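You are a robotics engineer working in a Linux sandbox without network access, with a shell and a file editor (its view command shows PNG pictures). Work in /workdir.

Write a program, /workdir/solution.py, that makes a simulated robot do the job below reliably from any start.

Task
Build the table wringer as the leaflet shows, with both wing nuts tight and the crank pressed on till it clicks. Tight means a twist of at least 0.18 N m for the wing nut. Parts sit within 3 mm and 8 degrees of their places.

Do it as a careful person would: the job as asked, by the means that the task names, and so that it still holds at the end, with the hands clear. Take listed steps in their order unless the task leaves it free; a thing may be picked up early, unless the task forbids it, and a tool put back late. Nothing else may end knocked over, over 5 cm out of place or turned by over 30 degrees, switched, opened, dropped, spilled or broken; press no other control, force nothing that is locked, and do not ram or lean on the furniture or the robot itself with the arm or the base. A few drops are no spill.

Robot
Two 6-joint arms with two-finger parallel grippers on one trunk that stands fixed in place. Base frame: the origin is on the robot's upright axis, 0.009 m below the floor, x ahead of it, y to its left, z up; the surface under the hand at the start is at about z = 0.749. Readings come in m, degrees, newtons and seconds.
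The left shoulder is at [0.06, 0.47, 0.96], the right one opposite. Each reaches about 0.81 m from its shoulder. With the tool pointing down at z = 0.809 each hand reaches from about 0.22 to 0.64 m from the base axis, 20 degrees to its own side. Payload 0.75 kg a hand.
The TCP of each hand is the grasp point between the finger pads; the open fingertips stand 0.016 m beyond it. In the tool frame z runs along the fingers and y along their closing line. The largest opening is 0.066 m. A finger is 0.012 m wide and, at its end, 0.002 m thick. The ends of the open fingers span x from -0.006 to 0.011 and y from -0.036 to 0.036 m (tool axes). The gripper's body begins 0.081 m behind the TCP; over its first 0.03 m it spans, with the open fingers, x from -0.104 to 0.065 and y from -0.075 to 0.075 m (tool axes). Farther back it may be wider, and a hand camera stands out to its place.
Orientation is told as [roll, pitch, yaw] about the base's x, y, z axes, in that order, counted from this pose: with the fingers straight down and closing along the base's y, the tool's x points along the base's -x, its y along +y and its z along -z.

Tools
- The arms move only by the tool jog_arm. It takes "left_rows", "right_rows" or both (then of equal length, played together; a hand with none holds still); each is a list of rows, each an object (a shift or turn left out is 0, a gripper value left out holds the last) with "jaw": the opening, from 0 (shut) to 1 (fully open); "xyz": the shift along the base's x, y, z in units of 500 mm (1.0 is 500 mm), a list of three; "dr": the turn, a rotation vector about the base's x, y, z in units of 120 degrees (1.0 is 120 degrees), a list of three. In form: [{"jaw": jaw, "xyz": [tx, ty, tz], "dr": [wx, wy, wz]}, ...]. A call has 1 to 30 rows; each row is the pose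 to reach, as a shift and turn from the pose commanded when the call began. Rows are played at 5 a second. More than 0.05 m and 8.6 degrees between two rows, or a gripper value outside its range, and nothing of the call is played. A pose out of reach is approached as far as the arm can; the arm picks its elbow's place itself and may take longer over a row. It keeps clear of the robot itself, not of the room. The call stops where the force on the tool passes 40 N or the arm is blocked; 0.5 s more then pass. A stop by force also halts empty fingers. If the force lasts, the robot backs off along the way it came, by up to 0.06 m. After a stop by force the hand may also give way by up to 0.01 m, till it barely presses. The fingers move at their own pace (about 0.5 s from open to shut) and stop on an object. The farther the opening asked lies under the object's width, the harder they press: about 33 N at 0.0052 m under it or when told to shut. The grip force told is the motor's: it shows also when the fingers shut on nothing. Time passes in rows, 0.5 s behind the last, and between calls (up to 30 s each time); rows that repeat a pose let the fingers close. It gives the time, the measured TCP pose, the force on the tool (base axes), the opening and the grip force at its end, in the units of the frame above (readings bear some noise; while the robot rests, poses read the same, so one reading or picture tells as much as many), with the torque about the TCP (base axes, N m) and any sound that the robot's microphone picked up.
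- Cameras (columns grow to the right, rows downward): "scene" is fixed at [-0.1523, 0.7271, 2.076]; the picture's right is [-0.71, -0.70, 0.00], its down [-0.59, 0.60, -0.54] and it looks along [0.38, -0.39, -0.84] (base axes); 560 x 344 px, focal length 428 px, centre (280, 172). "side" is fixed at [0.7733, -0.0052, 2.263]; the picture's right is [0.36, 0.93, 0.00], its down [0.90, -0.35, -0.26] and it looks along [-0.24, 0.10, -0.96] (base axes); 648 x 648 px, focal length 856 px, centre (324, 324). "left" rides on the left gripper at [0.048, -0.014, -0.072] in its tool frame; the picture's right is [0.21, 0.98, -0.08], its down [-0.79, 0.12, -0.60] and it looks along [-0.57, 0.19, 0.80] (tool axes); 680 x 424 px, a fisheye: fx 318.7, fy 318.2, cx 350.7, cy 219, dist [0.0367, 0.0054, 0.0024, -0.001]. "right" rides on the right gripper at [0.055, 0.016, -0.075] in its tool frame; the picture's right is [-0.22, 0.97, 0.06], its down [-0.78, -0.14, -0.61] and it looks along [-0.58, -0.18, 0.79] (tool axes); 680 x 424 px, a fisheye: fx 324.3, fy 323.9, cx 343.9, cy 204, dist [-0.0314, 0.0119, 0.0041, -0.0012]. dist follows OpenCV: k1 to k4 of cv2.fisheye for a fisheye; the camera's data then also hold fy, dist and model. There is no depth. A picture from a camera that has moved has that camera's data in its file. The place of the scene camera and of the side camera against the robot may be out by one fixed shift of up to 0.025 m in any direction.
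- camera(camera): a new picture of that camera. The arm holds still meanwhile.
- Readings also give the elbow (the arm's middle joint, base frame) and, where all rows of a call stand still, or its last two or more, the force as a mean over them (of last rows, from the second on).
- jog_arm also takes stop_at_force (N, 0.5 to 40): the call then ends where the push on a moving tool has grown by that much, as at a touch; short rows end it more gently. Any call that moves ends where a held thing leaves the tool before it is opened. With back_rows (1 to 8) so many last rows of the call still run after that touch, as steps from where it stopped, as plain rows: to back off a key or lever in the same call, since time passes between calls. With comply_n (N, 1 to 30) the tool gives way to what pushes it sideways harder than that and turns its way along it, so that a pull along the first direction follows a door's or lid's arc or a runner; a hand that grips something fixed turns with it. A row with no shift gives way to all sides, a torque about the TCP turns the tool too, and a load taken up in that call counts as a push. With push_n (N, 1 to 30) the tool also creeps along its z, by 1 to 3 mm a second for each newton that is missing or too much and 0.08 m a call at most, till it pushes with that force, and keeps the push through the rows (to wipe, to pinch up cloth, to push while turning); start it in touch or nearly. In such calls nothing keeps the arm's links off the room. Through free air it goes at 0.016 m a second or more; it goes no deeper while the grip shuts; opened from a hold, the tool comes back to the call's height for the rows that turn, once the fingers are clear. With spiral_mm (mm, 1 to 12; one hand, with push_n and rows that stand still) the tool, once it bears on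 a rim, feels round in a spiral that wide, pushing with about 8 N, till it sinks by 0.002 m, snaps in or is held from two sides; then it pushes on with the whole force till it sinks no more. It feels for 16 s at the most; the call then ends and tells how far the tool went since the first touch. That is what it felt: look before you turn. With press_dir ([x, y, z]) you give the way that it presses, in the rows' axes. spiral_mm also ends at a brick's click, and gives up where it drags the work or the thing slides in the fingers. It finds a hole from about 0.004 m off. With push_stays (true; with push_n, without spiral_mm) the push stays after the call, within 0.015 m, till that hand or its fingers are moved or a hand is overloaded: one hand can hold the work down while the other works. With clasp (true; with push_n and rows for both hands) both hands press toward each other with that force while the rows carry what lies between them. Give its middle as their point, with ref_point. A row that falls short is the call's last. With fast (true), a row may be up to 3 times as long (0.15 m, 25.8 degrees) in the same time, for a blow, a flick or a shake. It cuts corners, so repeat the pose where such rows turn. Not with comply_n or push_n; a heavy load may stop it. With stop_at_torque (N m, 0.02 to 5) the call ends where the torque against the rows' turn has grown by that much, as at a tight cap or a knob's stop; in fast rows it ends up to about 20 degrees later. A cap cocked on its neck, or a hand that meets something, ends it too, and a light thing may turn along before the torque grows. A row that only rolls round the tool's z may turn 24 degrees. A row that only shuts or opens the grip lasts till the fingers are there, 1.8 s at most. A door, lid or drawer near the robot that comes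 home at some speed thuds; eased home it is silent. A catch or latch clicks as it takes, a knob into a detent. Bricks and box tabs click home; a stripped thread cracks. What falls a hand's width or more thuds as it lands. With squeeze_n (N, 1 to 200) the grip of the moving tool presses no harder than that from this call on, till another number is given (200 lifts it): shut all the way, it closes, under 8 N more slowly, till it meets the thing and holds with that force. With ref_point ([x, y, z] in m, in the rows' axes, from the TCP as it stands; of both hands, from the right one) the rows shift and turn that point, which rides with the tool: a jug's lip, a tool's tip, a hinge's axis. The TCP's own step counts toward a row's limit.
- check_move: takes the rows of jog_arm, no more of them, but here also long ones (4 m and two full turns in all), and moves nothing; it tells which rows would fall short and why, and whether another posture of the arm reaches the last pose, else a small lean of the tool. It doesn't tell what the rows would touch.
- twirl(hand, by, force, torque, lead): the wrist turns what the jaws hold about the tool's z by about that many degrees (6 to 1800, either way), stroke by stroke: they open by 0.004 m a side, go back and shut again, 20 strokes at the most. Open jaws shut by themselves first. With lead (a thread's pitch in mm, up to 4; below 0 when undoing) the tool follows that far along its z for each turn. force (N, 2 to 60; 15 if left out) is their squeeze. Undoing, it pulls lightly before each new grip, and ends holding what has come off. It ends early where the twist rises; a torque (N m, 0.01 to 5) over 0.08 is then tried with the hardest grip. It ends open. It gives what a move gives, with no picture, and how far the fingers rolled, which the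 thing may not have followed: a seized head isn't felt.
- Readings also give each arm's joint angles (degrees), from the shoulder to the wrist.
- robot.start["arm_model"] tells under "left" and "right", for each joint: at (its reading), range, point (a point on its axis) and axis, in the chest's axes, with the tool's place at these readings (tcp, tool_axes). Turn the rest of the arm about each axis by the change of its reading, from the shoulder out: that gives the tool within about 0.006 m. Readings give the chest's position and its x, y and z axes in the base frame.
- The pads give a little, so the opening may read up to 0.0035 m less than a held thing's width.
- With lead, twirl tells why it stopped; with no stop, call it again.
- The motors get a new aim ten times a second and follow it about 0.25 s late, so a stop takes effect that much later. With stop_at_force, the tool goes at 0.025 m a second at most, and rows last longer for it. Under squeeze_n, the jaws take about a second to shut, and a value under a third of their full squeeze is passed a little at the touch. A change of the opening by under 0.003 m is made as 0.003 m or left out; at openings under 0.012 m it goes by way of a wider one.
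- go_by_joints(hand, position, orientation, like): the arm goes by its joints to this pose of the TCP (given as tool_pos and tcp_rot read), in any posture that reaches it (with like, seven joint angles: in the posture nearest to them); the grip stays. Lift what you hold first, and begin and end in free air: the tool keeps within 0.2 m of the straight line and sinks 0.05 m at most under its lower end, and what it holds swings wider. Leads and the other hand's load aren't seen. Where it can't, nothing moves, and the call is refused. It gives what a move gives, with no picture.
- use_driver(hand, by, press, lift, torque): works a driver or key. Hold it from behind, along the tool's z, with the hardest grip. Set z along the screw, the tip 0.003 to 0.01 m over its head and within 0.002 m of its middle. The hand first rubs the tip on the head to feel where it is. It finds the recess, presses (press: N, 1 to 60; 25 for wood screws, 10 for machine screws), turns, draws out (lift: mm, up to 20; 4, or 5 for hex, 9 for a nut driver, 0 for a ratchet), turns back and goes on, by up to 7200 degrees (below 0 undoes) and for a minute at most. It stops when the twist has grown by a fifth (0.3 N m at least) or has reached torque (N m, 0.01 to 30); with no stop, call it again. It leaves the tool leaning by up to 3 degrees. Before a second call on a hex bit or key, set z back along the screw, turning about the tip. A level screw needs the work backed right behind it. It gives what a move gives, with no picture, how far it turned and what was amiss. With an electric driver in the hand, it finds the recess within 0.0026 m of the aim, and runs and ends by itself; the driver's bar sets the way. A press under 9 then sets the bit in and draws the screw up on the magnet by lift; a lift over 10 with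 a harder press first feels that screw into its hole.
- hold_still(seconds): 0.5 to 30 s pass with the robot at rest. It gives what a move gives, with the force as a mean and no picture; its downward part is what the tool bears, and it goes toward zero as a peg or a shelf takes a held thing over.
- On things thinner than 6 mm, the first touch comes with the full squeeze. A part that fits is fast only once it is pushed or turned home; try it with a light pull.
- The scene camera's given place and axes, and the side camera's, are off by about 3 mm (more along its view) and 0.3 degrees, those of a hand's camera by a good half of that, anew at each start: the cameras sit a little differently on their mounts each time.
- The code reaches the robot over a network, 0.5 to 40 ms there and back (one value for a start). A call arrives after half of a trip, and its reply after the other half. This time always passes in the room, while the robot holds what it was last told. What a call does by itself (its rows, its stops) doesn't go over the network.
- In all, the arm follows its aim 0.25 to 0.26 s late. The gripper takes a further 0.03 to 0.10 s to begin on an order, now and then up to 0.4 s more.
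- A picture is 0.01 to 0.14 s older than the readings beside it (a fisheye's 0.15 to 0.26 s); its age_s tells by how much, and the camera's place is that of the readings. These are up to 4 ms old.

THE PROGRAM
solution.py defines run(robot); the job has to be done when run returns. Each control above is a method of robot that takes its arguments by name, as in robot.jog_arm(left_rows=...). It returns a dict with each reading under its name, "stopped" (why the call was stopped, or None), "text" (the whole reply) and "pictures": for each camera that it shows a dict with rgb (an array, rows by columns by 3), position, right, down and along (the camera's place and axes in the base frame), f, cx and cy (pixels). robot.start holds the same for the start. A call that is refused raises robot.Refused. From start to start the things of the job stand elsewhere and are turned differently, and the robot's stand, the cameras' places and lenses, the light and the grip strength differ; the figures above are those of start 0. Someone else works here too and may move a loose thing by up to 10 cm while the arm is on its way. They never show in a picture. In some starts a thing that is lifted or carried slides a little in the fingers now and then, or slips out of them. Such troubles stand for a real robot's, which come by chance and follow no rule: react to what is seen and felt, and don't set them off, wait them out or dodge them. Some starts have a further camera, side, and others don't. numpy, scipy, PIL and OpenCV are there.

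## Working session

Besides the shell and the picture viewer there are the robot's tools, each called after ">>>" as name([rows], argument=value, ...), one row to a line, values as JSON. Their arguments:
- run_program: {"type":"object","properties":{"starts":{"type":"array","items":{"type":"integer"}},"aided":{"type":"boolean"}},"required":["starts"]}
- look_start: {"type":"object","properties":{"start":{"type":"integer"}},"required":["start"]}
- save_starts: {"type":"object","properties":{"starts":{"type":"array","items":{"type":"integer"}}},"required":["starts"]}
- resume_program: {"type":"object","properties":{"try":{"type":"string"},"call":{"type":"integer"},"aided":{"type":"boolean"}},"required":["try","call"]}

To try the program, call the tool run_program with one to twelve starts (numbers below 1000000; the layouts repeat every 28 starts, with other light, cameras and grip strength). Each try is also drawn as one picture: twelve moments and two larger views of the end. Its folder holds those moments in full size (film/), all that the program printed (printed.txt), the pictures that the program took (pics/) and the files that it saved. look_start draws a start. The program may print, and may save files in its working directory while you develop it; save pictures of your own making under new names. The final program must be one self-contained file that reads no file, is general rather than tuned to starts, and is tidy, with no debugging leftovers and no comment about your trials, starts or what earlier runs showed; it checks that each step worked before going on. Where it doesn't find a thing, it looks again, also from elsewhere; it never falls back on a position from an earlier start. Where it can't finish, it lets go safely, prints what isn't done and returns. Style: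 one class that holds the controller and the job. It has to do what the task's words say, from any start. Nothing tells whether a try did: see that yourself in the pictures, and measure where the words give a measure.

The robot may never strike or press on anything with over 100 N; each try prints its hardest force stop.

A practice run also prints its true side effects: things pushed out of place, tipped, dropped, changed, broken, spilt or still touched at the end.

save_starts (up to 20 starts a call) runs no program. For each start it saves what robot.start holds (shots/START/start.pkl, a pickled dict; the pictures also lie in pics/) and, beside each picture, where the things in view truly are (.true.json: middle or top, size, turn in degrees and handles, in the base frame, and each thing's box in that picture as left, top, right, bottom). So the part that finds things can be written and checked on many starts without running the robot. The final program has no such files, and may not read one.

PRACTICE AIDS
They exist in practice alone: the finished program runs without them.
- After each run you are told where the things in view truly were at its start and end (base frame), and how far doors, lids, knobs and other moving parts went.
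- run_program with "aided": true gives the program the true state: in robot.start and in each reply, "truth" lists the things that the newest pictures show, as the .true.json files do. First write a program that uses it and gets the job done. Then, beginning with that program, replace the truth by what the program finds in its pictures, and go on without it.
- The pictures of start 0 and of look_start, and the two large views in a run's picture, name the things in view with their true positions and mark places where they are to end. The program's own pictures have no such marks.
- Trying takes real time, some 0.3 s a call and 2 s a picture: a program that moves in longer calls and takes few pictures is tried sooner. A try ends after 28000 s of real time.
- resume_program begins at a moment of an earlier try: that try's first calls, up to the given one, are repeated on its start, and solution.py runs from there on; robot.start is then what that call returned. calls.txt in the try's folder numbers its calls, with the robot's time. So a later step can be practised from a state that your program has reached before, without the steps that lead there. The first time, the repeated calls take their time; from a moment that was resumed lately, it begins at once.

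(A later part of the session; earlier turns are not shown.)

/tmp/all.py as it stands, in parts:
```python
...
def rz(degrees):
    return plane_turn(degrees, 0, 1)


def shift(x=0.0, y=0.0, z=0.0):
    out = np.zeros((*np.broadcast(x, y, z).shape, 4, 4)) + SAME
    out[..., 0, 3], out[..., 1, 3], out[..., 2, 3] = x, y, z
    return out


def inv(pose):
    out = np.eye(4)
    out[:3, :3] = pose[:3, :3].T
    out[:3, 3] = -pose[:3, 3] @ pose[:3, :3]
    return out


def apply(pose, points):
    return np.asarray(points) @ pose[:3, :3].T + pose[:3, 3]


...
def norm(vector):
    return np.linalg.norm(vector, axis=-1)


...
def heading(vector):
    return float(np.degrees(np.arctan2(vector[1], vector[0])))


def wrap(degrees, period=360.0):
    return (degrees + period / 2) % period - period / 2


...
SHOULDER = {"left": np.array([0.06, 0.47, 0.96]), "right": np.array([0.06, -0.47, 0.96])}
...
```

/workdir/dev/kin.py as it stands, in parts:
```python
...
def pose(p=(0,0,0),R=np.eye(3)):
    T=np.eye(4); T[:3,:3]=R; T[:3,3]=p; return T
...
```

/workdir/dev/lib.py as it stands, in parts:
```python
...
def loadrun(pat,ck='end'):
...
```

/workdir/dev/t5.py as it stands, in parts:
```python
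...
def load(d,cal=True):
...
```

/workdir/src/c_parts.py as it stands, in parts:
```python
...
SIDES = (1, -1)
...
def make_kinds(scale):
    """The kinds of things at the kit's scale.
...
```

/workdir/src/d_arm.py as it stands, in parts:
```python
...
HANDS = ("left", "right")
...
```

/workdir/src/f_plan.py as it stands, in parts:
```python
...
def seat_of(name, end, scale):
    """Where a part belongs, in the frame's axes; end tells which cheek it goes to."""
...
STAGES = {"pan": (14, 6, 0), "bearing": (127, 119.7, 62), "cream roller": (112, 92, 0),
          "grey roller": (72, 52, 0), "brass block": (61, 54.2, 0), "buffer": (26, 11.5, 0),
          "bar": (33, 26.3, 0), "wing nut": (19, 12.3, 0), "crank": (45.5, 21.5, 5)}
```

>>> run_program(starts=[1,13,14,27,2,4,6], aided=true)

```text
start 1: the program ran to its end; ended at 1597 s after 1041 calls; force stops 0; side effects: none; picture: runs/061_start1/film.png
truly, at the start (base frame, m): green wringer frame middle [0.621, 0.173, 0.849], turned 155.0 degrees; white drip pan middle [0.482, 0.387, 0.753], turned -11.0 degrees; wooden bearing block middle [0.334, -0.34, 0.754], turned -3.0 degrees; wooden bearing block middle [0.676, 0.407, 0.754], turned 45.0 degrees; brass pressure block middle [0.549, -0.062, 0.767], turned 63.0 degrees; brass pressure block middle [0.357, -0.109, 0.767], turned 26.0 degrees; red rubber buffer middle [0.482, -0.33, 0.754], turned 1.0 degrees; red rubber buffer middle [0.335, -0.292, 0.754], turned 37.0 degrees; cream drive roller middle [0.4, 0.098, 0.767], turned -30.0 degrees; grey top roller middle [0.326, 0.129, 0.77], turned 174.0 degrees; green top bar middle [0.645, 0.535, 0.751], turned 3.0 degrees; wing nut middle [0.507, 0.633, 0.751], turned -102.0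 degrees; wing nut middle [0.512, -0.136, 0.751], turned 160.0 degrees; green wringer crank middle [0.49, -0.215, 0.757], turned -12.0 degrees; wooden roller rest middle [0.364, 0.124, 0.758], turned -96.0 degrees
truly, at the end (base frame, m): green wringer frame middle [0.431, 0.484, 0.849], turned 62.0 degrees; white drip pan middle [0.433, 0.485, 0.761], turned -118.0 degrees; wooden bearing block middle [0.367, 0.362, 0.816], turned 62.0 degrees; wooden bearing block middle [0.496, 0.607, 0.815], turned -118.0 degrees; brass pressure block middle [0.367, 0.362, 0.894], turned 62.0 degrees; brass pressure block middle [0.495, 0.608, 0.894], turned 62.0 degrees; red rubber buffer middle [0.367, 0.363, 0.917], turned 179.0 degrees; red rubber buffer middle [0.495, 0.608, 0.917], turned 150.0 degrees; cream drive roller middle [0.437, 0.494, 0.828], turned 152.0 degrees; grey top roller middle [0.431, 0.485, 0.868], turned -28.0 degrees; green top bar middle [0.43, 0.484, 0.936], turned 62.0 degrees; wing nut middle [0.347, 0.372, 0.954], turned -164.0 degrees; wing nut middle [0.476, 0.617, 0.954], turned 50.0 degrees; green wringer crank middle [0.525, 0.667, 0.799], turned 153.0 degrees

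start 13: the program ran to its end; ended at 1436 s after 902 calls; force stops 0; side effects: none; picture: runs/061_start13/film.png
truly, at the start (base frame, m): green wringer frame middle [0.678, 0.356, 0.855], turned 4.0 degrees; white drip pan middle [0.529, 0.62, 0.758], turned -15.0 degrees; wooden bearing block middle [0.569, 0.228, 0.759], turned 38.0 degrees; wooden bearing block middle [0.38, 0.072, 0.759], turned -30.0 degrees; brass pressure block middle [0.361, -0.003, 0.772], turned 83.0 degrees; brass pressure block middle [0.509, 0.108, 0.772], turned 151.0 degrees; red rubber buffer middle [0.527, -0.093, 0.758], turned 90.0 degrees; red rubber buffer middle [0.392, 0.778, 0.758], turned 158.0 degrees; cream drive roller middle [0.305, 0.369, 0.772], turned -4.0 degrees; grey top roller middle [0.383, 0.374, 0.775], turned -6.0 degrees; green top bar middle [0.583, 0.836, 0.756], turned -77.0 degrees; wing nut middle [0.363, 0.702, 0.756], turned 65.0 degrees; wing nut middle [0.485, -0.121, 0.756], turned 84.0 degrees; green wringer crank middle [0.521, 0.028, 0.762], turned 5.0 degrees; wooden roller rest middle [0.347, 0.39, 0.763], turned -96.0 degrees; wringer leaflet middle [0.726, -0.073, 0.879], turned -90.0 degrees
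truly, at the end (base frame, m): green wringer frame middle [0.494, 0.585, 0.855], turned -62.0 degrees; white drip pan middle [0.495, 0.584, 0.766], turned 118.0 degrees; wooden bearing block middle [0.56, 0.462, 0.821], turned 118.0 degrees; wooden bearing block middle [0.429, 0.71, 0.821], turned -62.0 degrees; brass pressure block middle [0.429, 0.71, 0.9], turned 118.0 degrees; brass pressure block middle [0.56, 0.461, 0.9], turned -62.0 degrees; red rubber buffer middle [0.429, 0.711, 0.924], turned -105.0 degrees; red rubber buffer middle [0.56, 0.462, 0.924], turned -86.0 degrees; cream drive roller middle [0.5, 0.575, 0.833], turned 28.0 degrees; grey top roller middle [0.492, 0.586, 0.874], turned 28.0 degrees; green top bar middle [0.494, 0.587, 0.943], turned -62.0 degrees; wing nut middle [0.579, 0.472, 0.961], turned 21.0 degrees; wing nut middle [0.378, 0.171, 0.759], turned -148.0 degrees; green wringer crank middle [0.521, 0.028, 0.762], turned 5.0 degrees; wooden roller rest middle [0.346, 0.39, 0.763], turned -96.0 degrees; pink conditioner flask middle [0.469, -0.707, 0.819], turned -94.0 degrees

start 14: the program ran to its end; ended at 1703 s after 1119 calls; force stops 0; side effects: none; picture: runs/061_start14/film.png
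truly, at the start (base frame, m): green wringer frame middle [0.561, 0.174, 0.847], turned 73.0 degrees; white drip pan middle [0.514, 0.422, 0.745], turned 1.0 degrees; wooden bearing block middle [0.287, -0.138, 0.746], turned 123.0 degrees; wooden bearing block middle [0.359, -0.137, 0.746], turned 134.0 degrees; brass pressure block middle [0.374, -0.203, 0.76], turned -61.0 degrees; brass pressure block middle [0.581, -0.165, 0.76], turned 134.0 degrees; red rubber buffer middle [0.235, -0.267, 0.746], turned -179.0 degrees; red rubber buffer middle [0.311, -0.04, 0.746], turned 7.0 degrees; cream drive roller middle [0.406, 0.134, 0.759], turned 18.0 degrees; grey top roller middle [0.317, 0.181, 0.763], turned -175.0 degrees; green top bar middle [0.579, 0.57, 0.743], turned -20.0 degrees; wing nut middle [0.488, 0.527, 0.743], turned -98.0 degrees; wing nut middle [0.34, 0.449, 0.743], turned 110.0 degrees; green wringer crank middle [0.501, -0.128, 0.749], turned -31.0 degrees; wooden roller rest middle [0.351, 0.172, 0.75], turned -96.0 degrees
truly, at the end (base frame, m): green wringer frame middle [0.533, 0.405, 0.847], turned 83.0 degrees; white drip pan middle [0.534, 0.406, 0.754], turned -97.0 degrees; wooden bearing block middle [0.552, 0.55, 0.811], turned -97.0 degrees; wooden bearing block middle [0.515, 0.261, 0.811], turned 83.0 degrees; brass pressure block middle [0.514, 0.261, 0.893], turned -97.0 degrees; brass pressure block middle [0.552, 0.55, 0.893], turned -97.0 degrees; red rubber buffer middle [0.553, 0.551, 0.918], turned 129.0 degrees; red rubber buffer middle [0.514, 0.261, 0.918], turned 82.0 degrees; cream drive roller middle [0.535, 0.415, 0.824], turned -7.0 degrees; grey top roller middle [0.532, 0.404, 0.866], turned -7.0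 degrees; green top bar middle [0.534, 0.406, 0.938], turned 83.0 degrees; wing nut middle [0.491, 0.263, 0.956], turned -42.0 degrees; wing nut middle [0.528, 0.553, 0.956], turned 166.0 degrees; green wringer crank middle [0.559, 0.619, 0.794], turned 173.0 degrees

start 27: the program ran to its end; ended at 1559 s after 1054 calls; force stops 0; side effects: none; picture: runs/061_start27/film.png
truly, at the start (base frame, m): green wringer frame middle [0.54, -0.071, 0.844], turned 72.0 degrees; white drip pan middle [0.613, 0.232, 0.751], turned 95.0 degrees; wooden bearing block middle [0.439, -0.545, 0.752], turned -102.0 degrees; wooden bearing block middle [0.639, -0.396, 0.752], turned -83.0 degrees; brass pressure block middle [0.354, -0.271, 0.765], turned 10.0 degrees; brass pressure block middle [0.683, -0.353, 0.765], turned 34.0 degrees; red rubber buffer middle [0.31, -0.341, 0.752], turned 81.0 degrees; red rubber buffer middle [0.32, -0.195, 0.752], turned -102.0 degrees; cream drive roller middle [0.405, -0.023, 0.765], turned -17.0 degrees; grey top roller middle [0.33, -0.003, 0.768], turned -177.0 degrees; green top bar middle [0.56, 0.536, 0.749], turned -172.0 degrees; wing nut middle [0.464, 0.329, 0.749], turned 121.0 degrees; wing nut middle [0.382, 0.206, 0.749], turned 62.0 degrees; green wringer crank middle [0.473, -0.359, 0.755], turned -8.0 degrees; wooden roller rest middle [0.367, -0.001, 0.756], turned -87.0 degrees
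truly, at the end (base frame, m): green wringer frame middle [0.483, 0.402, 0.844], turned 58.0 degrees; white drip pan middle [0.484, 0.402, 0.759], turned 57.0 degrees; wooden bearing block middle [0.413, 0.289, 0.811], turned 58.0 degrees; wooden bearing block middle [0.555, 0.514, 0.811], turned 58.0 degrees; brass pressure block middle [0.412, 0.289, 0.886], turned 58.0 degrees; brass pressure block middle [0.555, 0.514, 0.886], turned 58.0 degrees; red rubber buffer middle [0.414, 0.289, 0.909], turned -92.0 degrees; red rubber buffer middle [0.556, 0.514, 0.909], turned 25.0 degrees; cream drive roller middle [0.49, 0.411, 0.823], turned -32.0 degrees; grey top roller middle [0.482, 0.402, 0.862], turned -32.0 degrees; green top bar middle [0.483, 0.401, 0.927], turned 58.0 degrees; wing nut middle [0.394, 0.3, 0.944], turned 66.0 degrees; wing nut middle [0.536, 0.525, 0.944], turned -25.0 degrees; green wringer crank middle [0.588, 0.57, 0.796], turned 148.0 degrees

start 2: the program ran to its end; ended at 1540 s after 1019 calls; force stops 0; side effects: none; picture: runs/061_start2/film.png
truly, at the start (base frame, m): green wringer frame middle [0.457, -0.109, 0.829], turned -76.0 degrees; white drip pan middle [0.577, 0.219, 0.74], turned 19.0 degrees; wooden bearing block middle [0.412, 0.203, 0.741], turned 35.0 degrees; wooden bearing block middle [0.418, -0.541, 0.741], turned 124.0 degrees; brass pressure block middle [0.27, -0.29, 0.753], turned 78.0 degrees; brass pressure block middle [0.28, -0.431, 0.753], turned -32.0 degrees; red rubber buffer middle [0.221, -0.329, 0.741], turned 53.0 degrees; red rubber buffer middle [0.262, -0.345, 0.741], turned 42.0 degrees; cream drive roller middle [0.309, -0.088, 0.756], turned -1.0 degrees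; grey top roller middle [0.242, -0.076, 0.756], turned 179.0 degrees; green top bar middle [0.433, 0.426, 0.738], turned 8.0 degrees; wing nut middle [0.196, -0.398, 0.739], turned 93.0 degrees; wing nut middle [0.329, 0.353, 0.739], turned -30.0 degrees; green wringer crank middle [0.44, -0.409, 0.744], turned 16.0 degrees; wooden roller rest middle [0.277, -0.076, 0.745], turned -91.0 degrees; wringer leaflet middle [0.712, -0.369, 0.871], turned -90.0 degrees
truly, at the end (base frame, m): green wringer frame middle [0.467, 0.303, 0.829], turned -99.0 degrees; white drip pan middle [0.469, 0.302, 0.748], turned 81.0 degrees; wooden bearing block middle [0.486, 0.428, 0.797], turned 81.0 degrees; wooden bearing block middle [0.448, 0.177, 0.797], turned 81.0 degrees; brass pressure block middle [0.449, 0.177, 0.869], turned -99.0 degrees; brass pressure block middle [0.486, 0.428, 0.869], turned -99.0 degrees; red rubber buffer middle [0.45, 0.177, 0.89], turned -6.0 degrees; red rubber buffer middle [0.487, 0.428, 0.891], turned -44.0 degrees; cream drive roller middle [0.467, 0.292, 0.809], turned -9.0 degrees; grey top roller middle [0.467, 0.304, 0.846], turned -9.0 degrees; green top bar middle [0.467, 0.304, 0.908], turned -99.0 degrees; wing nut middle [0.468, 0.175, 0.924], turned 13.0 degrees; wing nut middle [0.507, 0.426, 0.924], turned -40.0 degrees; green wringer crank middle [0.444, 0.115, 0.783], turned -9.0 degrees

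start 4: the program ran to its end; ended at 1509 s after 956 calls; force stops 0; side effects: none; picture: runs/061_start4/film.png
truly, at the start (base frame, m): green wringer frame middle [0.671, 0.38, 0.838], turned 38.0 degrees; white drip pan middle [0.517, 0.603, 0.74], turned 7.0 degrees; wooden bearing block middle [0.285, 0.605, 0.741], turned -100.0 degrees; wooden bearing block middle [0.224, -0.041, 0.741], turned -157.0 degrees; brass pressure block middle [0.303, 0.091, 0.755], turned -118.0 degrees; brass pressure block middle [0.345, -0.087, 0.755], turned -84.0 degrees; red rubber buffer middle [0.56, -0.172, 0.741], turned -136.0 degrees; red rubber buffer middle [0.57, 0.145, 0.741], turned 105.0 degrees; cream drive roller middle [0.397, 0.303, 0.758], turned -7.0 degrees; grey top roller middle [0.325, 0.324, 0.758], turned 173.0 degrees; green top bar middle [0.415, 0.741, 0.738], turned 7.0 degrees; wing nut middle [0.514, 0.82, 0.739], turned -131.0 degrees; wing nut middle [0.549, 0.063, 0.739], turned -14.0 degrees; green wringer crank middle [0.424, -0.024, 0.744], turned 4.0 degrees; wooden roller rest middle [0.363, 0.32, 0.746], turned -97.0 degrees; wringer leaflet middle [0.748, -0.042, 0.857], turned -101.0 degrees
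truly, at the end (base frame, m): green wringer frame middle [0.429, 0.656, 0.838], turned -44.0 degrees; white drip pan middle [0.431, 0.655, 0.749], turned 136.0 degrees; wooden bearing block middle [0.53, 0.558, 0.803], turned -44.0 degrees; wooden bearing block middle [0.33, 0.753, 0.803], turned 136.0 degrees; brass pressure block middle [0.33, 0.753, 0.882], turned -44.0 degrees; brass pressure block middle [0.531, 0.559, 0.882], turned -44.0 degrees; red rubber buffer middle [0.33, 0.752, 0.906], turned 0.0 degrees; red rubber buffer middle [0.531, 0.559, 0.905], turned 168.0 degrees; cream drive roller middle [0.438, 0.649, 0.815], turned 46.0 degrees; grey top roller middle [0.428, 0.656, 0.856], turned 46.0 degrees; green top bar middle [0.429, 0.656, 0.924], turned -44.0 degrees; wing nut middle [0.345, 0.769, 0.942], turned 153.0 degrees; wing nut middle [0.545, 0.575, 0.942], turned -46.0 degrees; green wringer crank middle [0.58, 0.513, 0.787], turned 46.0 degrees; wooden roller rest middle [0.358, 0.321, 0.746], turned -97.0 degrees; pink conditioner flask middle [0.451, -0.716, 0.802], turned -94.0 degrees

start 6: the program ran to its end; ended at 1371 s after 895 calls; force stops 0; side effects: none; picture: runs/061_start6/film.png
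truly, at the start (base frame, m): green wringer frame middle [0.471, 0.085, 0.854], turned -102.0 degrees; white drip pan middle [0.445, 0.329, 0.756], turned -1.0 degrees; wooden bearing block middle [0.549, -0.183, 0.757], turned -94.0 degrees; wooden bearing block middle [0.411, -0.159, 0.757], turned -117.0 degrees; brass pressure block middle [0.31, -0.291, 0.771], turned -155.0 degrees; brass pressure block middle [0.627, 0.029, 0.771], turned -151.0 degrees; red rubber buffer middle [0.403, -0.331, 0.757], turned 166.0 degrees; red rubber buffer middle [0.264, -0.184, 0.757], turned 101.0 degrees; cream drive roller middle [0.331, 0.034, 0.774], turned 178.0 degrees; grey top roller middle [0.257, 0.05, 0.774], turned -2.0 degrees; green top bar middle [0.385, 0.549, 0.754], turned 17.0 degrees; wing nut middle [0.593, 0.422, 0.754], turned -98.0 degrees; wing nut middle [0.345, 0.245, 0.754], turned -76.0 degrees; green wringer crank middle [0.505, -0.299, 0.76], turned 22.0 degrees; wooden roller rest middle [0.293, 0.048, 0.761], turned -92.0 degrees
truly, at the end (base frame, m): green wringer frame middle [0.469, 0.36, 0.854], turned -101.0 degrees; white drip pan middle [0.468, 0.36, 0.765], turned 79.0 degrees; wooden bearing block middle [0.441, 0.221, 0.819], turned 79.0 degrees; wooden bearing block middle [0.495, 0.497, 0.819], turned 79.0 degrees; brass pressure block middle [0.495, 0.497, 0.899], turned 79.0 degrees; brass pressure block middle [0.441, 0.222, 0.899], turned 79.0 degrees; red rubber buffer middle [0.44, 0.221, 0.922], turned 141.0 degrees; red rubber buffer middle [0.494, 0.497, 0.922], turned 48.0 degrees; cream drive roller middle [0.466, 0.349, 0.832], turned 169.0 degrees; grey top roller middle [0.469, 0.359, 0.873], turned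 169.0 degrees; green top bar middle [0.469, 0.361, 0.941], turned -101.0 degrees; wing nut middle [0.464, 0.218, 0.959], turned 75.0 degrees; wing nut middle [0.517, 0.493, 0.959], turned -81.0 degrees; green wringer crank middle [0.432, 0.155, 0.803], turned -11.0 degrees
```

```bash
cd /workdir/dev; ./sb 061; cat > fin.py <<'E'
# final true errors of all parts: python fin.py 061
from lib import *
TN={'bar':'top bar','pan':'drip','grey roller':'grey top','cream roller':'cream','crank':'crank','buffer':'buffer','brass block':'brass','wing nut':'nut','bearing':'bearing'}
for d in sorted(glob.glob('../runs/%s*'%sys.argv[1])):
    c=pickle.load(open(glob.glob(d+'/ck_end*')[0],'rb')); V,seen=pickle.load(open(d+'/views.pkl','rb'))
    T=[o for _,x in seen[-40:] for o in x]; f=[o for o in T if 'frame' in o['name']][-1]; k=max(f['size'])/.31
    B=[np.array(o['centre']) for o in seen[-1][1] if 'bearing' in o['name']]; h=heading(c['frame'].pose[:3,0])
    if len(B)==2 and abs(wrap(heading(B[0]-B[1])-h,180))<4: h+=wrap(heading(B[0]-B[1])-h,180)
    F=inv(shift(*f['centre'][:2],f['foot_top_z'][0])@rz(h)); K=make_kinds(k); out=[]
    for n in STAGES:
        for e in SIDES[:K[n].count]:
            p=apply(seat_of(n,e,k),K[n].form.centre); O=[apply(F,np.array(o['centre']))-p for o in T if TN[n] in o['name']][-K[n].count:]
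            if not O: out.append(n[:3]+'?'); continue
            o=min(O,key=norm)*1e3
            if n=='crank': o[1:]=0
            out.append('%s %.1f%s'%(n[:3],norm(o),o.round(1) if norm(o)>2.3 else ''))
    print(d[8:],*out)
E
python fin.py 061
```

```text
== 061_start1
; 45 <plac>; 76 it is not where it was [advance>grasp>see_lying]; 349 <grey1>; 351 it is not where it was [advance>grasp>see_lying]; 805 <cran1>; 896 snap; The wringer is built.; 1041 <end>
== 061_start13
; 80 <plac>; 243 STOP the arm was blocked; the ; 533 <buff-1>; 536 it has moved [fit_part>advance>grasp](+1); 750 <wing-1>; 753 it has moved [fit_part>advance>grasp]; 763 it is not held as it should be [fit_part>advance>check_load]; 772 it has moved [fit_part>advance>grasp](+2); 790 it is not held as it should be [fit_part>advance>check_load]; 799 it has moved [fit_part>advance>grasp](+2); 817 it is not held as it should be [fit_part>advance>check_load]; 826 it has moved [fit_part>advance>grasp]; 835 it is not held as it should be [fit_part>advance>check_load]; 844 it has moved [fit_part>advance>grasp](+3); 866 it is not held as it should be [fit_part>advance>check_load]; 875 it has moved [fit_part>advance>grasp]; 880 it is not where it was [advance>grasp>see_lying]; Stopped at wing nut: it is not where it was; 902 <end>
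== 061_start14
; 304 <pan1>; 327 STOP the held thing left the t; 327 it has slipped out of the fingers [withdraw>follow>follow]; 511 <bras1>; 514 it is not where it was [advance>grasp>see_lying]; 670 <bar1>; 710 it does not go in [fit_part>advance>insert]; 968 <cran1>; 1062 snap; The wringer is built.; 1119 <end>
== 061_start2
; 41 <plac>; 78 STOP the held thing left the t; 78 it has slipped out of the fingers [withdraw>follow>follow]; 381 <bras1>; 391 STOP the held thing left the t; 391 it has slipped out of the fingers [travel>follow>follow]; 889 <cran1>; 968 snap; The wringer is built.; 1019 <end>
== 061_start27
; 48 <plac>; 72 STOP the held thing left the t; 72 it has slipped out of the fingers [withdraw>follow>follow]; 507 <bras1>; 519 STOP the held thing left the t; 519 it has slipped out of the fingers [travel>follow>follow]; 673 <bar1>; 681 STOP the held thing left the t; 681 it has slipped out of the fingers [withdraw>follow>follow]; 926 <cran1>; 1007 snap; The wringer is built.; 1054 <end>
== 061_start4
; 744 <cran1>; 836 snap; The wringer is built.; 956 <end>
== 061_start6
; 755 <cran1>; 847 snap; The wringer is built.; 895 <end>
061_start1 pan 2.3[ 1.8 -1.3  0.6] bea 1.0 bea 0.8 cre 1.7 gre 1.1 bra 2.8[ 1.1  1.1 -2.3] bra 2.4[ 0.7 -0.2 -2.3] buf 1.9 buf 1.9 bar 1.1 win 0.3 win 0.3 cra 2.0
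061_start13 pan 2.0 bea 1.1 bea 1.2 cre 1.7 gre 2.4[-1.8 -1.3  0.8] bra 2.3[ 0.2  0.4 -2.2] bra 2.5[-0.7  0.9 -2.2] buf 1.2 buf 2.1 bar 2.3 win 0.8 win 279.8[279.8   0.    0.6] cra 294.8[294.8   0.    0. ]
061_start14 pan 2.2 bea 0.7 bea 0.9 cre 3.5[-2.8 -0.7  2. ] gre 1.6 bra 2.5[ 0.4 -0.4 -2.5] bra 2.6[ 0.6  0.6 -2.5] buf 2.0 buf 0.9 bar 1.9 win 0.6 win 0.5 cra 3.3[-3.3  0.   0. ]
061_start2 pan 2.4[0.7 2.1 0.9] bea 1.0 bea 1.2 cre 2.1 gre 1.1 bra 3.1[ 0.1  1.1 -2.9] bra 3.0[ 0.7  0.1 -2.9] buf 2.8[-0.1  2.1 -1.9] buf 1.5 bar 1.0 win 1.0 win 1.2 cra 1.4
061_start27 pan 1.6 bea 1.1 bea 1.2 cre 2.0 gre 1.5 bra 2.8[-0.1 -1.1 -2.6] bra 2.6[-0.2 -0.3 -2.6] buf 2.1 buf 2.2 bar 1.2 win 1.0 win 0.6 cra 1.8
061_start4 pan 2.7[2.1 0.7 1.5] bea 1.4 bea 0.9 cre 1.9 gre 1.2 bra 3.2[ 1.4  1.8 -2.3] bra 2.4[ 0.8  0.3 -2.3] buf 2.5[ 1.4  1.8 -1.2] buf 1.5 bar 0.3 win 0.8 win 0.4 cra 1.1
061_start6 pan 1.7 bea 1.9 bea 1.3 cre 1.9 gre 1.3 bra 2.5[ 0.6 -1.  -2.2] bra 2.5[ 0.8 -0.8 -2.2] buf 2.8[ 1.7 -1.8 -1.3] buf 2.4[ 0.9 -1.8 -1.3] bar 1.0 win 0.5 win 1.0 cra 2.0
```

```bash
cd /workdir/dev; for r in 14 1 4; do ./lo 061_start$r/ $(grep snap ../runs/061_start$r/out.txt | awk '{print $1}' | head -1) 9999 | grep -E "SEAT|prod [0-9]" | sed 's/ tilt.*//'; echo; done; ./lo 061_start13 750 830 | cut -c1-130
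```

```text
 0 0 == checkpoint find cpu 0
 750 1182 == checkpoint wing-1 cpu 151
 750 1182 LEG wing right cost 13.3 at [514.9 -103.3 757.1] tilt 22 [303.5 17.5 758.1]
 753 1188 lying wing s30 w30 n102 [-34.5 -15 0.2 -2.4 -8.6 -5 ] 
 753 1188 SETBACK it has moved [fit_part>advance>grasp]
 755 1192 LEG wing right cost 13.0 at [481.6 -118.4 757 ] tilt 9 [318.1 -106.7 758.1]
 757 1197 lying wing s33 w35 n68 [-4.5 8.9 -0.5 2.2 13.2 -2.9] 
 759 1199 lying wing s24 w25 n90 [1.4 0 -0.4 -1.4 0.2 -0.1] 
 761 1202 grasp wing [-1.3 -1.3 -2.1 -0.5 0.1 0 ] 
 763 1204 SETBACK it is not held as it should be [fit_part>advance>check_load]
 768 1214 down wing [1 2.4 1.1 0.5 -0.3 -0.1] 
 770 1217 LEG wing right cost 8.0 at [382.5 -131.7 757.1] tilt 43 [325.2 32.3 750.1]
 772 1220 lying wing s26 w23 n106 [-3.6 -24 -0.2 -4.3 4.3 41.1] 
 772 1220 SETBACK it has moved [fit_part>advance>grasp]
 774 1224 LEG wing right cost 7.4 at [386.5 -154.2 757.6] tilt 40 [325.2 32.3 750.1]
 776 1227 lying wing s25 w24 n103 [16.9 9.4 0.1 1.9 3.3 3.1] 
 776 1227 SETBACK it has moved [fit_part>advance>grasp]
 778 1230 LEG wing right cost 8.5 at [403.9 -144.4 757 ] tilt 31 [325.2 32.3 751.1]
 780 1235 lying wing s34 w31 n75 [0 17.5 -0.6 0.9 -3.6 -11.3] 
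 780 1235 SETBACK it has moved [fit_part>advance>grasp]
 782 1238 LEG wing right cost 8.4 at [402.1 -128 757.1] tilt 29 [325.2 32.3 751.1]
 784 1241 lying wing s31 w32 n67 [-2.1 -0.5 -0.3 2 -0.1 -1.4] 
 786 1243 lying wing s32 w32 n72 [-0.9 -0.3 -0.3 0.1 -0.5 0.2] 
 788 1246 grasp wing [1.7 -0.1 0.5 0.3 -0.2 0.1] 
 790 1248 SETBACK it is not held as it should be [fit_part>advance>check_load]
 797 1256 LEG wing right cost 7.8 at [390.5 -117.8 757.1] tilt 42 [325.2 32.3 750.1]
 799 1263 lying wing s24 w23 n115 [11.7 -25.2 0 -5.5 4.8 6.3] 
 799 1263 SETBACK it has moved [fit_part>advance>grasp]
 801 1267 LEG wing right cost 8.4 at [403.2 -142.5 757.6] tilt 28 [325.2 32.3 751.1]
 803 1272 lying wing s31 w31 n69 [0.2 16.6 -0.3 5.6 -5.3 -10.1] 
 803 1272 SETBACK it has moved [fit_part>advance>grasp]
 805 1275 LEG wing right cost 7.8 at [401.7 -126.7 757.1] tilt 42 [325.2 32.3 750.1]
 807 1280 lying wing s24 w23 n113 [0.3 -19.7 0.9 -3.2 3.5 7.6] 
 807 1280 SETBACK it has moved [fit_part>advance>grasp]
 809 1284 LEG wing right cost 8.4 at [403.3 -145.8 758.2] tilt 28 [325.2 32.3 751.1]
 811 1288 lying wing s32 w33 n61 [-0.6 18.1 -1.1 1.9 -1.1 -6 ] 
 813 1291 lying wing s32 w28 n81 [-2.2 0.6 -0.6 0.8 -1.5 -1.2] 
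 815 1294 grasp wing [0.1 0.1 1.6 0.1 -0.3 -0.2] 
 817 1296 SETBACK it is not held as it should be [fit_part>advance>check_load]
 824 1304 LEG wing right cost 7.8 at [389.6 -116.6 757.1] tilt 42 [325.2 32.3 750.1]
 826 1311 lying wing s21 w20 n115 [11.8 -27.2 -1.1 -3.1 -1.8 7.5] 
 826 1311 SETBACK it has moved [fit_part>advance>grasp]
 828 1315 LEG wing right cost 7.3 at [402.7 -143.1 757 ] tilt 39 [325.2 32.3 750.1]
 830 1317 lying wing s26 w25 n106 [3.6 1.6 -0.3 -0.4 -1.6 -1.6] 
Stopped at wing nut: it is not where it was Not done: wing nut, crankawk: fatal: cannot open file `/workdir/runs/061_start14/*/out.txt' for reading: No such file or directory
awk: fatal: cannot open file `/workdir/runs/061_start1/*/out.txt' for reading: No such file or directory
awk: fatal: cannot open file `/workdir/runs/061_start4/*/out.txt' for reading: No such file or directory
```

```bash
cd /workdir/dev; sed -i 's#/workdir/runs/$1\*/out.txt#/workdir/runs/$1/out.txt#' lo; for r in 14 1 4; do ./lo 061_start$r $(grep snap ../runs/061_start$r/out.txt | awk '{print $1}' | head -1) 9999 | grep -E "SEAT|prod [0-9]" | sed 's/ tilt.*//'; echo; done; cat > q8.py <<'E'
from lib import *
J,V,seen=loadrun('061_start13')
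for h in HANDS: print(h,J.arms[h].bias,sum(s.hand==h for s in J.sightings))
print(J.table,J.scale)
S=dict(seen)
for n in (753,757,759,763,772,776,780,784,786,790,799,803,807,811,813,817):
    print(n,[(o['centre'],o['yaw'],o['tilt'],o['foot_top_z']) for o in S.get(n,[]) if 'nut' in o['name'] and o['centre'][2]<.9])
E
python q8.py; ./tl 061_start13 757 759 772 780 784 786; sed -n 70,132p ../src/d_arm.py
```

```text
1068 1626 SEAT cream [-6.4 0.4 0.3 0 -0.7 0.3] [-6.9 -0.2 2.1]
1070 1630 SEAT cream [-6.6 0.2 0.9 0 0.3 0 ] [-6.9 -0.2 2.1]
1072 1633 SEAT grey [-3 1.3 -0.4 0 -0.4 0.4] [-5.2 1.3 0.9]
1074 1636 SEAT grey [-3.7 1.4 0 0 0.2 -0.2] [-5.2 1.3 0.9]
1109 1684 prod 5.3 frame [-0.9 -1.5 1.8 0.1 0.3 0.4] T eng 23.6 yz [1.8 -27.9]
1112 1691 SEAT cream [3.5 0 -0.7 0 0.1 -0.1] [-2.8 -0.7 2.1]
1114 1694 SEAT cream [0.6 0.2 0.4 0 1 -0.4] [-2.8 -0.7 2.1]
1116 1696 SEAT grey [-0.6 1.2 -0.5 0 -0.4 0.3] [-1.1 0.9 0.9]
1118 1700 SEAT grey [-0.7 1.5 -0.1 0 0 0.1] [-1.1 0.9 0.9]

 902 1359 SEAT cream [-4.5 -0.6 1.8 0 0.2 0.1] [-5.1 -0.7 1.8]
 904 1363 SEAT cream [-4.7 -1.5 -0.4 0 0.1 0 ] [-5.1 -0.7 1.8]
 906 1366 SEAT grey [-2.1 0.3 0.5 0 0 0.1] [-2.7 0.8 1 ]
 908 1370 SEAT grey [-3 1 1.1 0 -0.5 0.6] [-2.7 0.8 1 ]
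 935 1406 prod 3.9 frame [-0.3 -0.8 0.4 -5.6 0.3 2.9] T eng 22.4 yz [4.5 -27.2]
 938 1412 SEAT cream [-1.1 -0.7 1 0 0 -0.1] [-0.6 -0.5 1.8]
 940 1416 SEAT cream [-1.8 -1 0.2 0 0 -0.1] [-0.6 -0.5 1.8]
 942 1419 SEAT grey [1 0.3 0.5 0 0 0.1] [0.9 0.5 1 ]
 944 1422 SEAT grey [0.1 1 1.1 0 -0.2 0.2] [0.9 0.5 1 ]
 954 1440 prod 1.0 frame [-0.4 -2.3 -0.1 -5.7 -0.2 3.6] T eng 22.4 yz [4.5 -27.2]
 957 1446 SEAT cream [-1.2 -0.6 1.2 0 -0.2 0 ] [-0.6 -0.5 1.8]
 959 1450 SEAT cream [-1.9 -1 0.3 0 -0.2 0 ] [-0.6 -0.5 1.8]
 961 1453 SEAT grey [1.1 0.2 0.3 0 -0.1 0.2] [0.9 0.5 1 ]
 963 1456 SEAT grey [0 0.5 0.6 0 -0.1 0.2] [0.9 0.5 1 ]
 973 1474 prod 1.0 frame [-1.1 -3 0.8 -6.4 0.2 3.4] T eng 22.4 yz [4.5 -27.2]
 976 1481 SEAT cream [-1 -0.6 1.1 0 -0.1 0 ] [-0.6 -0.5 1.8]
 978 1484 SEAT cream [-1.8 -0.9 0.3 0 0.2 -0.2] [-0.6 -0.5 1.8]
 980 1488 SEAT grey [1 0.6 0.6 0 0 0.1] [0.9 0.5 1 ]
 982 1491 SEAT grey [0.1 1.5 1.3 0 -0.2 0.2] [0.9 0.5 1 ]
 993 1510 prod 1.0 frame [-0.6 0.2 -1 -5.7 0.2 3.1] T eng 22.4 yz [4.5 -27.2]
 996 1516 SEAT cream [-1.2 -0.6 1.2 0 -0.2 0 ] [-0.6 -0.5 1.8]
 998 1519 SEAT cream [-2 -1.4 -0.4 0 0.1 -0.1] [-0.6 -0.5 1.8]
1000 1523 SEAT grey [0.9 0.7 0.7 0 -0.1 0.1] [0.9 0.5 1 ]
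1002 1526 SEAT grey [0 1 0.9 0 -0.4 0.4] [0.9 0.5 1 ]
1012 1543 prod 1.1 frame [-0.4 -1 2.2 -5.9 -0.1 3.1] T eng 22.4 yz [4.5 -27.2]
1015 1550 SEAT cream [-1.1 -0.7 0.9 0 0 -0.1] [-0.6 -0.5 1.8]
1017 1553 SEAT cream [-1.9 -1.1 0.2 0 -0.1 -0.1] [-0.6 -0.5 1.8]
1019 1557 SEAT grey [1 0.5 0.4 0 -0.1 0.1] [0.9 0.5 1 ]
1021 1560 SEAT grey [0 1 0.8 0 -0.4 0.4] [0.9 0.5 1 ]
1031 1577 prod 1.0 frame [-0.2 -2.1 -0.6 -6 0.3 3.4] T eng 22.4 yz [4.5 -27.2]
1034 1584 SEAT cream [-1.1 -0.6 1.3 0 -0.3 0.1] [-0.6 -0.5 1.8]
1036 1587 SEAT cream [-1.2 -1.4 -0.3 0 0 0 ] [-0.6 -0.5 1.8]
1038 1590 SEAT grey [0.9 0.5 0.5 0 -0.1 0.1] [0.9 0.5 1 ]
1040 1594 SEAT grey [0 1 0.9 0 -0.2 0.2] [0.9 0.5 1 ]

 842 1307 SEAT cream [-2.8 -0.2 -0.1 0 0.1 0.1] [-3.1 0.5 1.2]
 844 1311 SEAT cream [-3 -0.2 -0.1 0 0.1 0.1] [-3.1 0.5 1.2]
 846 1315 SEAT grey [-3.5 -2.4 0.7 0 -0.2 -0.1] [-3.5 -0.6 1.1]
 848 1319 SEAT grey [-3.3 -0.8 0.7 0 0.6 0.2] [-3.5 -0.6 1.1]
 865 1345 prod 3.1 frame [-0.9 -1.1 -0.2 0.3 0.1 -0.3] T eng 22.2 yz [0.7 -26.8]
 868 1351 SEAT cream [-0.9 0 1.4 0 0.6 -0.1] [-1 1.2 1.2]
 870 1354 SEAT cream [-1.4 0.2 0.6 0 -0.1 -0.3] [-1 1.2 1.2]
 872 1356 SEAT grey [-1.2 -1.2 1.5 0 0.2 0 ] [-0.7 -0.7 1.1]
 874 1359 SEAT grey [-0.8 -1.3 1.7 0 -0.2 -0.1] [-0.7 -0.7 1.1]
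 886 1376 prod 1.1 frame [-0.6 -0.1 -0.1 -0.2 0 0.2] T eng 22.2 yz [0.7 -26.8]
 889 1382 SEAT cream [0.7 -1 1.1 0 0.6 0.1] [-1 1.2 1.2]
 891 1386 SEAT cream [-0.2 -0.6 0.4 0 0.4 0 ] [-1 1.2 1.2]
 893 1390 SEAT grey [-1.7 -2.2 0.7 0 -0.2 -0.1] [-0.7 -0.7 1.1]
 895 1394 SEAT grey [-1.5 -0.5 0.5 0 0.6 0.3] [-0.7 -0.7 1.1]
 904 1410 prod 0.9 frame [-0.5 -0.1 -0.2 0 0 0 ] T eng 22.2 yz [0.7 -26.8]
 907 1417 SEAT cream [0.4 -1 1.2 0 0.6 0.1] [-1 1.2 1.2]
 909 1421 SEAT cream [-0.5 -0.5 0.5 0 0.3 0 ] [-1 1.2 1.2]
 911 1425 SEAT grey [-1.6 -2.4 0.8 0 -0.2 -0.1] [-0.7 -0.7 1.1]
 913 1429 SEAT grey [-1.5 -0.7 0.6 0 0.6 0.3] [-0.7 -0.7 1.1]
 924 1447 prod 1.0 frame [-0.6 -0.9 -0.5 0.5 0 -0.1] T eng 22.2 yz [0.7 -26.8]
 927 1454 SEAT cream [0.8 -0.6 0.9 0 0.8 0.2] [-1 1.2 1.2]
 929 1458 SEAT cream [-0.1 -0.8 0.9 0 0.8 0.5] [-1 1.2 1.2]
 931 1462 SEAT grey [-1.7 -2.4 0.9 0 -0.1 0 ] [-0.7 -0.7 1.1]
 933 1466 SEAT grey [-1.5 -0.5 0.5 0 0.6 0.3] [-0.7 -0.7 1.1]
 946 1487 prod 0.9 frame [-0.5 -0.8 -0.4 0.2 0.3 0.1] T eng 21.4 yz [1.4 -26.8]
 949 1493 SEAT cream [0.8 -0.8 1 0 0.7 0.2] [-1 1.2 1.2]
 951 1497 SEAT cream [-0.1 -0.4 0.5 0 0.3 0 ] [-1 1.2 1.2]
 953 1501 SEAT grey [-1.2 -1 0.8 0 -0.1 -0.4] [-0.7 -0.7 1.1]
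 955 1505 SEAT grey [-1.2 -1 0.9 0 0.2 0 ] [-0.7 -0.7 1.1]

left [ 3.4   0.04  0.09 -2.55 -0.63  1.84 -0.12 -0.04  2.18 -0.92 -0.04] 12
right [ 1.61  0.5   0.41 -2.38 -0.6   3.56 -0.31 -0.19 -2.17  0.92 -0.76] 1
0.7488372385373318 1.0364287840830315
753 [([0.485, -0.121, 0.756], 84.0, 90, [0.748, 0.763])]
757 [([0.485, -0.121, 0.756], 84.0, 90, [0.748, 0.763])]
759 [([0.485, -0.121, 0.756], 84.0, 90, [0.748, 0.763])]
763 [([0.473, -0.125, 0.796], -16.0, 87, [0.786, 0.805])]
772 [([0.402, -0.129, 0.756], -65.0, 90, [0.748, 0.763])]
776 [([0.402, -0.129, 0.756], -65.0, 90, [0.748, 0.763])]
780 [([0.402, -0.129, 0.756], -65.0, 90, [0.748, 0.763])]
784 [([0.402, -0.129, 0.756], -65.0, 90, [0.748, 0.763])]
786 [([0.402, -0.129, 0.756], -65.0, 90, [0.748, 0.763])]
790 [([0.402, -0.129, 0.756], -65.0, 90, [0.748, 0.763])]
799 [([0.402, -0.129, 0.756], -65.0, 90, [0.748, 0.763])]
803 [([0.402, -0.129, 0.756], -65.0, 90, [0.748, 0.763])]
807 [([0.402, -0.129, 0.756], -65.0, 90, [0.748, 0.763])]
811 [([0.402, -0.129, 0.756], -65.0, 90, [0.748, 0.763])]
813 [([0.402, -0.129, 0.756], -65.0, 90, [0.748, 0.763])]
817 [([0.402, -0.129, 0.756], -65.0, 90, [0.748, 0.763])]


def read_tool(reply, hand):
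    roll, pitch, yaw = reply[hand + "_tcp_rot"]
    return shift(*reply[hand + "_tool_pos"]) @ rz(yaw) @ ry(pitch) @ rx(roll) @ DOWN


def polar(hand, azimuth, radius, height, tilt=0.0, roll=0.0):
    """A tool pose given round the hand's shoulder; tilt leans the fingers outward."""
    return (shift(*SHOULDER[hand][:2]) @ rz(azimuth) @ shift(radius, 0, height) @ ry(-tilt)
            @ rz(roll) @ DOWN)


# An arm's bias: six joint offsets and two tilts of its base in degrees, the base's shift in mm.
BIAS_SPREAD = np.array([1.5, 1.2, 1.2, 3, 2.5, 3, 0.6, 0.6, 4, 4, 3])


def stand(hand, bias):
    return (shift(*(SHOULDER[hand] + bias[8:] * MM)) @ rx(bias[6]) @ ry(bias[7])
            @ shift(*-SHOULDER[hand]))


def biased(hand, bias, joints):
    """Where the tool truly is when the joints read as given."""
    return stand(hand, bias) @ forward(hand, joints + bias[:6])


def solve(arm, poses):
    """What the joints read when the tool truly is at the poses."""
    return postures(arm.name, inv(stand(arm.name, arm.bias)) @ poses) - arm.bias[:6]


def adjust(sightings, start):
    """Both arms' biases, the table's height and the kit's scale that best explain the sightings.

    Each sighting is the pose, in a hand's camera, of a thing that stood still at its anchor.
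    """
    anchors = list({id(item.anchor): item.anchor for item in sightings}.values())

    def errors(x):
        places = {id(anchor): shift(a * MM, b * MM, x[22] * MM - anchor[2, 3]) @ anchor @ rz(c)
                  for anchor, (a, b, c) in zip(anchors, x[24:].reshape(-1, 3))}
        out = []
        for item in sightings:
            bias = x[:22].reshape(2, 11)[HANDS.index(item.hand)]
            seen = item.seen.copy()
            seen[:3, 3] *= x[23] / 100
            camera = biased(item.hand, bias, item.joints) @ item.mount
            out.append(item.weights @ gap(inv(camera) @ places[id(item.anchor)] @ inv(seen),
                                          np.eye(4)))
        return np.array(out), places[id(anchors[-1])]

    x = np.concatenate([start, np.zeros(3 * len(anchors))])
    usual = np.concatenate([np.zeros(22), [740, 100], np.zeros(3 * len(anchors))])
    firmness = np.concatenate([BIAS_SPREAD, BIAS_SPREAD, [10, 6], [100] * 3 * len(anchors)]) ** -2.0
    for width in (1000, 30, 12, 6, 4, 4, 4):
        error = errors(x)[0]
        slopes = np.array([(errors(x + 1e-3 * e)[0] - error).ravel() / 1e-3 for e in np.eye(len(x))])
        pull = slopes * np.repeat(1 / (1 + (norm(error) / width) ** 2), 6)
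        x = x - np.linalg.solve(pull @ slopes.T + np.diag(firmness),
                                pull @ error.ravel() + firmness * (x - usual))
    return x[:24], errors(x)[1], norm(errors(x)[0])
```

View /tmp/t.jpg

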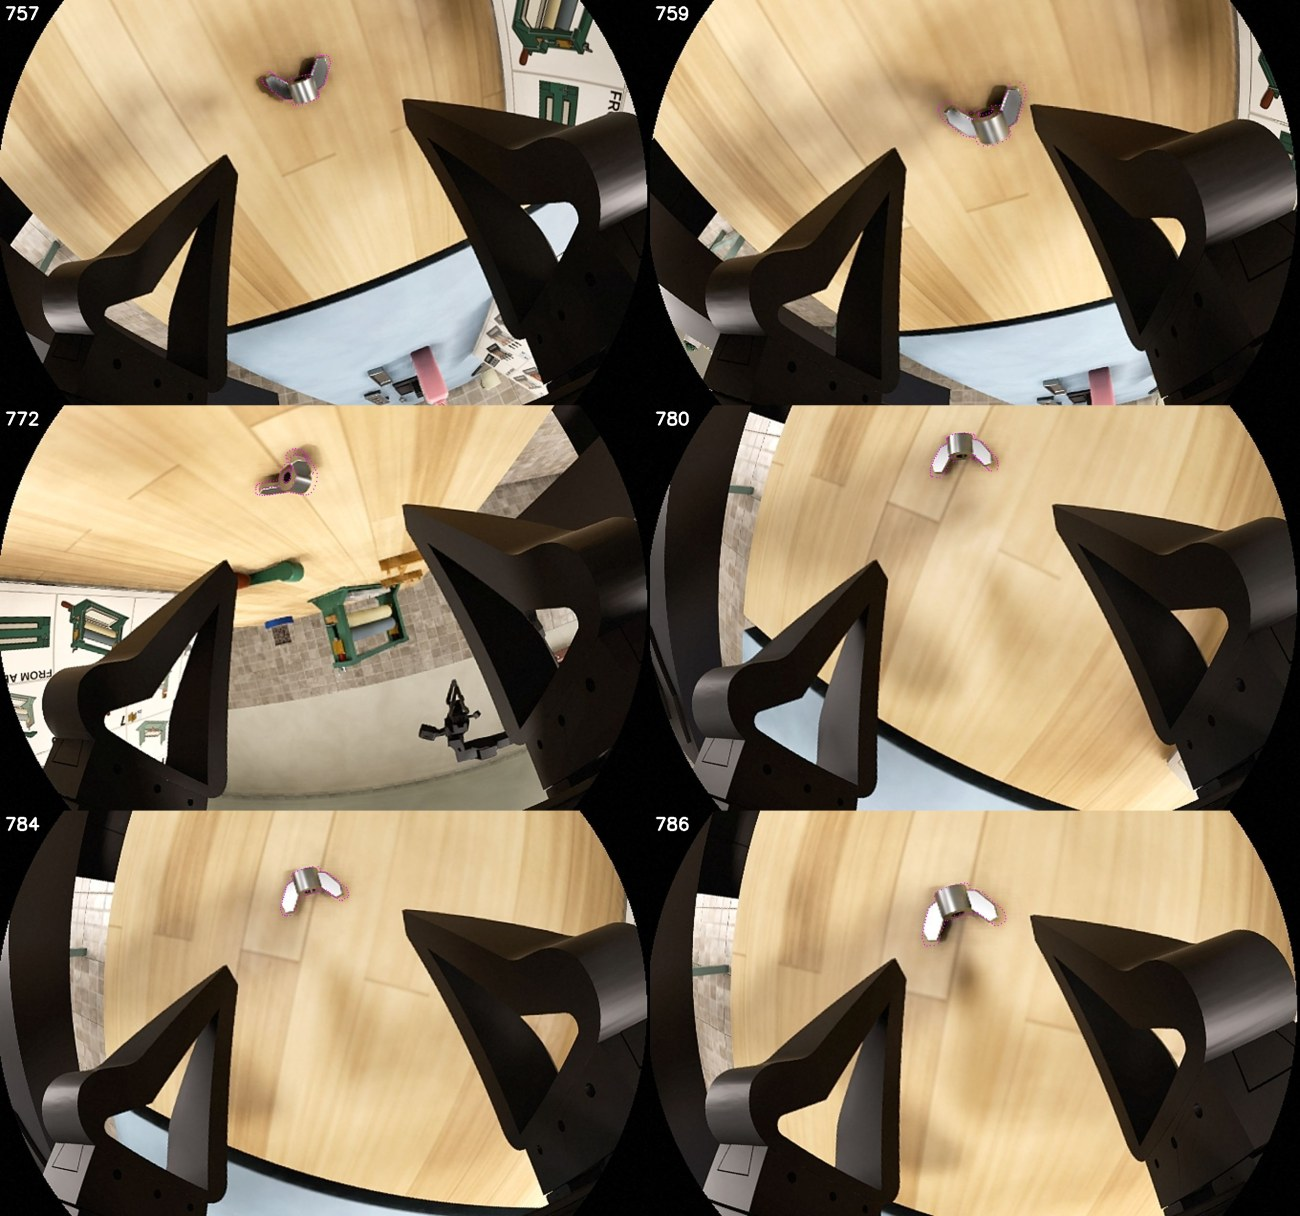

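```bash
cd /workdir/dev; cat > q9.py <<'E'
from lib import *
import json
for s in range(28):
    L=[o for f in glob.glob('../shots/%d/pics/*.true.json'%s) for o in (lambda j:j if isinstance(j,list) else j.get('things',j.get('truth')))(json.load(open(f)))]
    g=lambda n:[o['centre'][:2] for o in L if n in o['name']][:1]
    print(s,'F',g('frame'),'C',g('crank'),['%.2f'%norm(c-SHOULDER['right'][:2]) for c in g('crank')],end='; ')
print()
for d in sorted(glob.glob('../runs/0[56][561]*/ck_plac*')):
    c=pickle.load(open(d,'rb')); print(d.split('/')[2],[sum(s.hand==h for s in c['sightings']) for h in HANDS],end='; ')
E
python q9.py; grep -h "lying crank" ../runs/06*/out.txt ../runs/056*/out.txt | awk '{print $5,$7}' | tr '\n' ';'
```

```text
0 F [[0.581, 0.189]] C [[0.591, -0.187]] ['0.60']; 1 F [[0.621, 0.173]] C [[0.49, -0.215]] ['0.50']; 2 F [[0.457, -0.109]] C [[0.44, -0.409]] ['0.38']; 3 F [[0.597, 0.199]] C [[0.377, -0.129]] ['0.47']; 4 F [[0.671, 0.38]] C [[0.424, -0.024]] ['0.58']; 5 F [[0.535, 0.222]] C [[0.469, -0.209]] ['0.49']; 6 F [[0.471, 0.085]] C [[0.505, -0.299]] ['0.48']; 7 F [[0.493, 0.04]] C [[0.458, -0.237]] ['0.46']; 8 F [[0.529, 0.019]] C [[0.457, -0.374]] ['0.41']; 9 F [[0.53, -0.019]] C [[0.487, -0.282]] ['0.47']; 10 F [[0.577, -0.001]] C [[0.472, -0.362]] ['0.43']; 11 F [[0.521, -0.028]] C [[0.504, -0.369]] ['0.46']; 12 F [[0.567, 0.266]] C [[0.49, -0.017]] ['0.62']; 13 F [[0.678, 0.356]] C [[0.521, 0.028]] ['0.68']; 14 F [[0.561, 0.174]] C [[0.501, -0.128]] ['0.56']; 15 F [[0.571, 0.009]] C [[0.628, -0.305]] ['0.59']; 16 F [[0.579, -0.034]] C [[0.449, -0.362]] ['0.40']; 17 F [[0.475, 0.173]] C [[0.528, -0.15]] ['0.57']; 18 F [[0.494, 0.28]] C [[0.383, 0.041]] ['0.60']; 19 F [[0.561, 0.129]] C [[0.578, -0.29]] ['0.55']; 20 F [[0.625, 0.071]] C [[0.614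, -0.315]] ['0.58']; 21 F [[0.584, 0.149]] C [[0.464, -0.275]] ['0.45']; 22 F [[0.499, 0.04]] C [[0.531, -0.183]] ['0.55']; 23 F [[0.594, 0.214]] C [[0.544, -0.16]] ['0.57']; 24 F [[0.476, -0.09]] C [[0.506, -0.37]] ['0.46']; 25 F [[0.509, 0.018]] C [[0.566, -0.348]] ['0.52']; 26 F [[0.505, 0.092]] C [[0.487, -0.306]] ['0.46']; 27 F [[0.54, -0.071]] C [[0.473, -0.359]] ['0.43']; 
055_start10 [3, 4]; 055_start12 [7, 1]; 055_start15 [4, 4]; 055_start16 [3, 4]; 055_start33 [6, 2]; 055_start37 [4, 4]; 055_start7 [4, 4]; 056_start12 [7, 1]; 056_start16 [4, 4]; 056_start18 [6, 2]; 056_start22 [4, 4]; 056_start3 [6, 3]; 056_start5 [6, 2]; 056_start9 [3, 4]; 061_start1 [5, 3]; 061_start13 [6, 1]; 061_start14 [6, 4]; 061_start2 [3, 5]; 061_start27 [4, 4]; 061_start4 [7, 1]; 061_start6 [5, 4]; s37 n134;s34 n134;s34 n103;s46 n99;s43 n121;s51 n86;s42 n130;s40 n72;s45 n135;s39 n136;s34 n115;s50 n52;s37 n115;s45 n82;s29 n105;s34 n101;s27 n120;s25 n133;s31 n99;s42 n57;s53 n91;s53 n89;s40 n119;s38 n71;s40 n139;s40 n134;s31 n109;s33 n108;s47 n100;s47 n85;s33 n116;s37 n68;s12 n134;s0 n139;s13 n132;s0 n118;s5 n121;s0 n139;s5 n127;s4 n90;s13 n132;s13 n133;s0 n109;s2 n107;s14 n128;s9 n123;s13 n133;s14 n136;s12 n128;s0 n113;s31 n146;s28 n121;s39 n98;s31 n105;s35 n105;s32 n83;s31 n111;s35 n107;s36 n133;s33 n132;s34 n102;s48 n101;s43 n91;s40 n98;s34 n102;s29 n103;s13 n112;s16 n128;s16 n133;s0 n124;s2 n111;s8 n106;s16 n105;s15 n111;s16 n107;s2 n65;s12 n105;s40 n133;s41 n134;s37 n121;s39 n44;
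```

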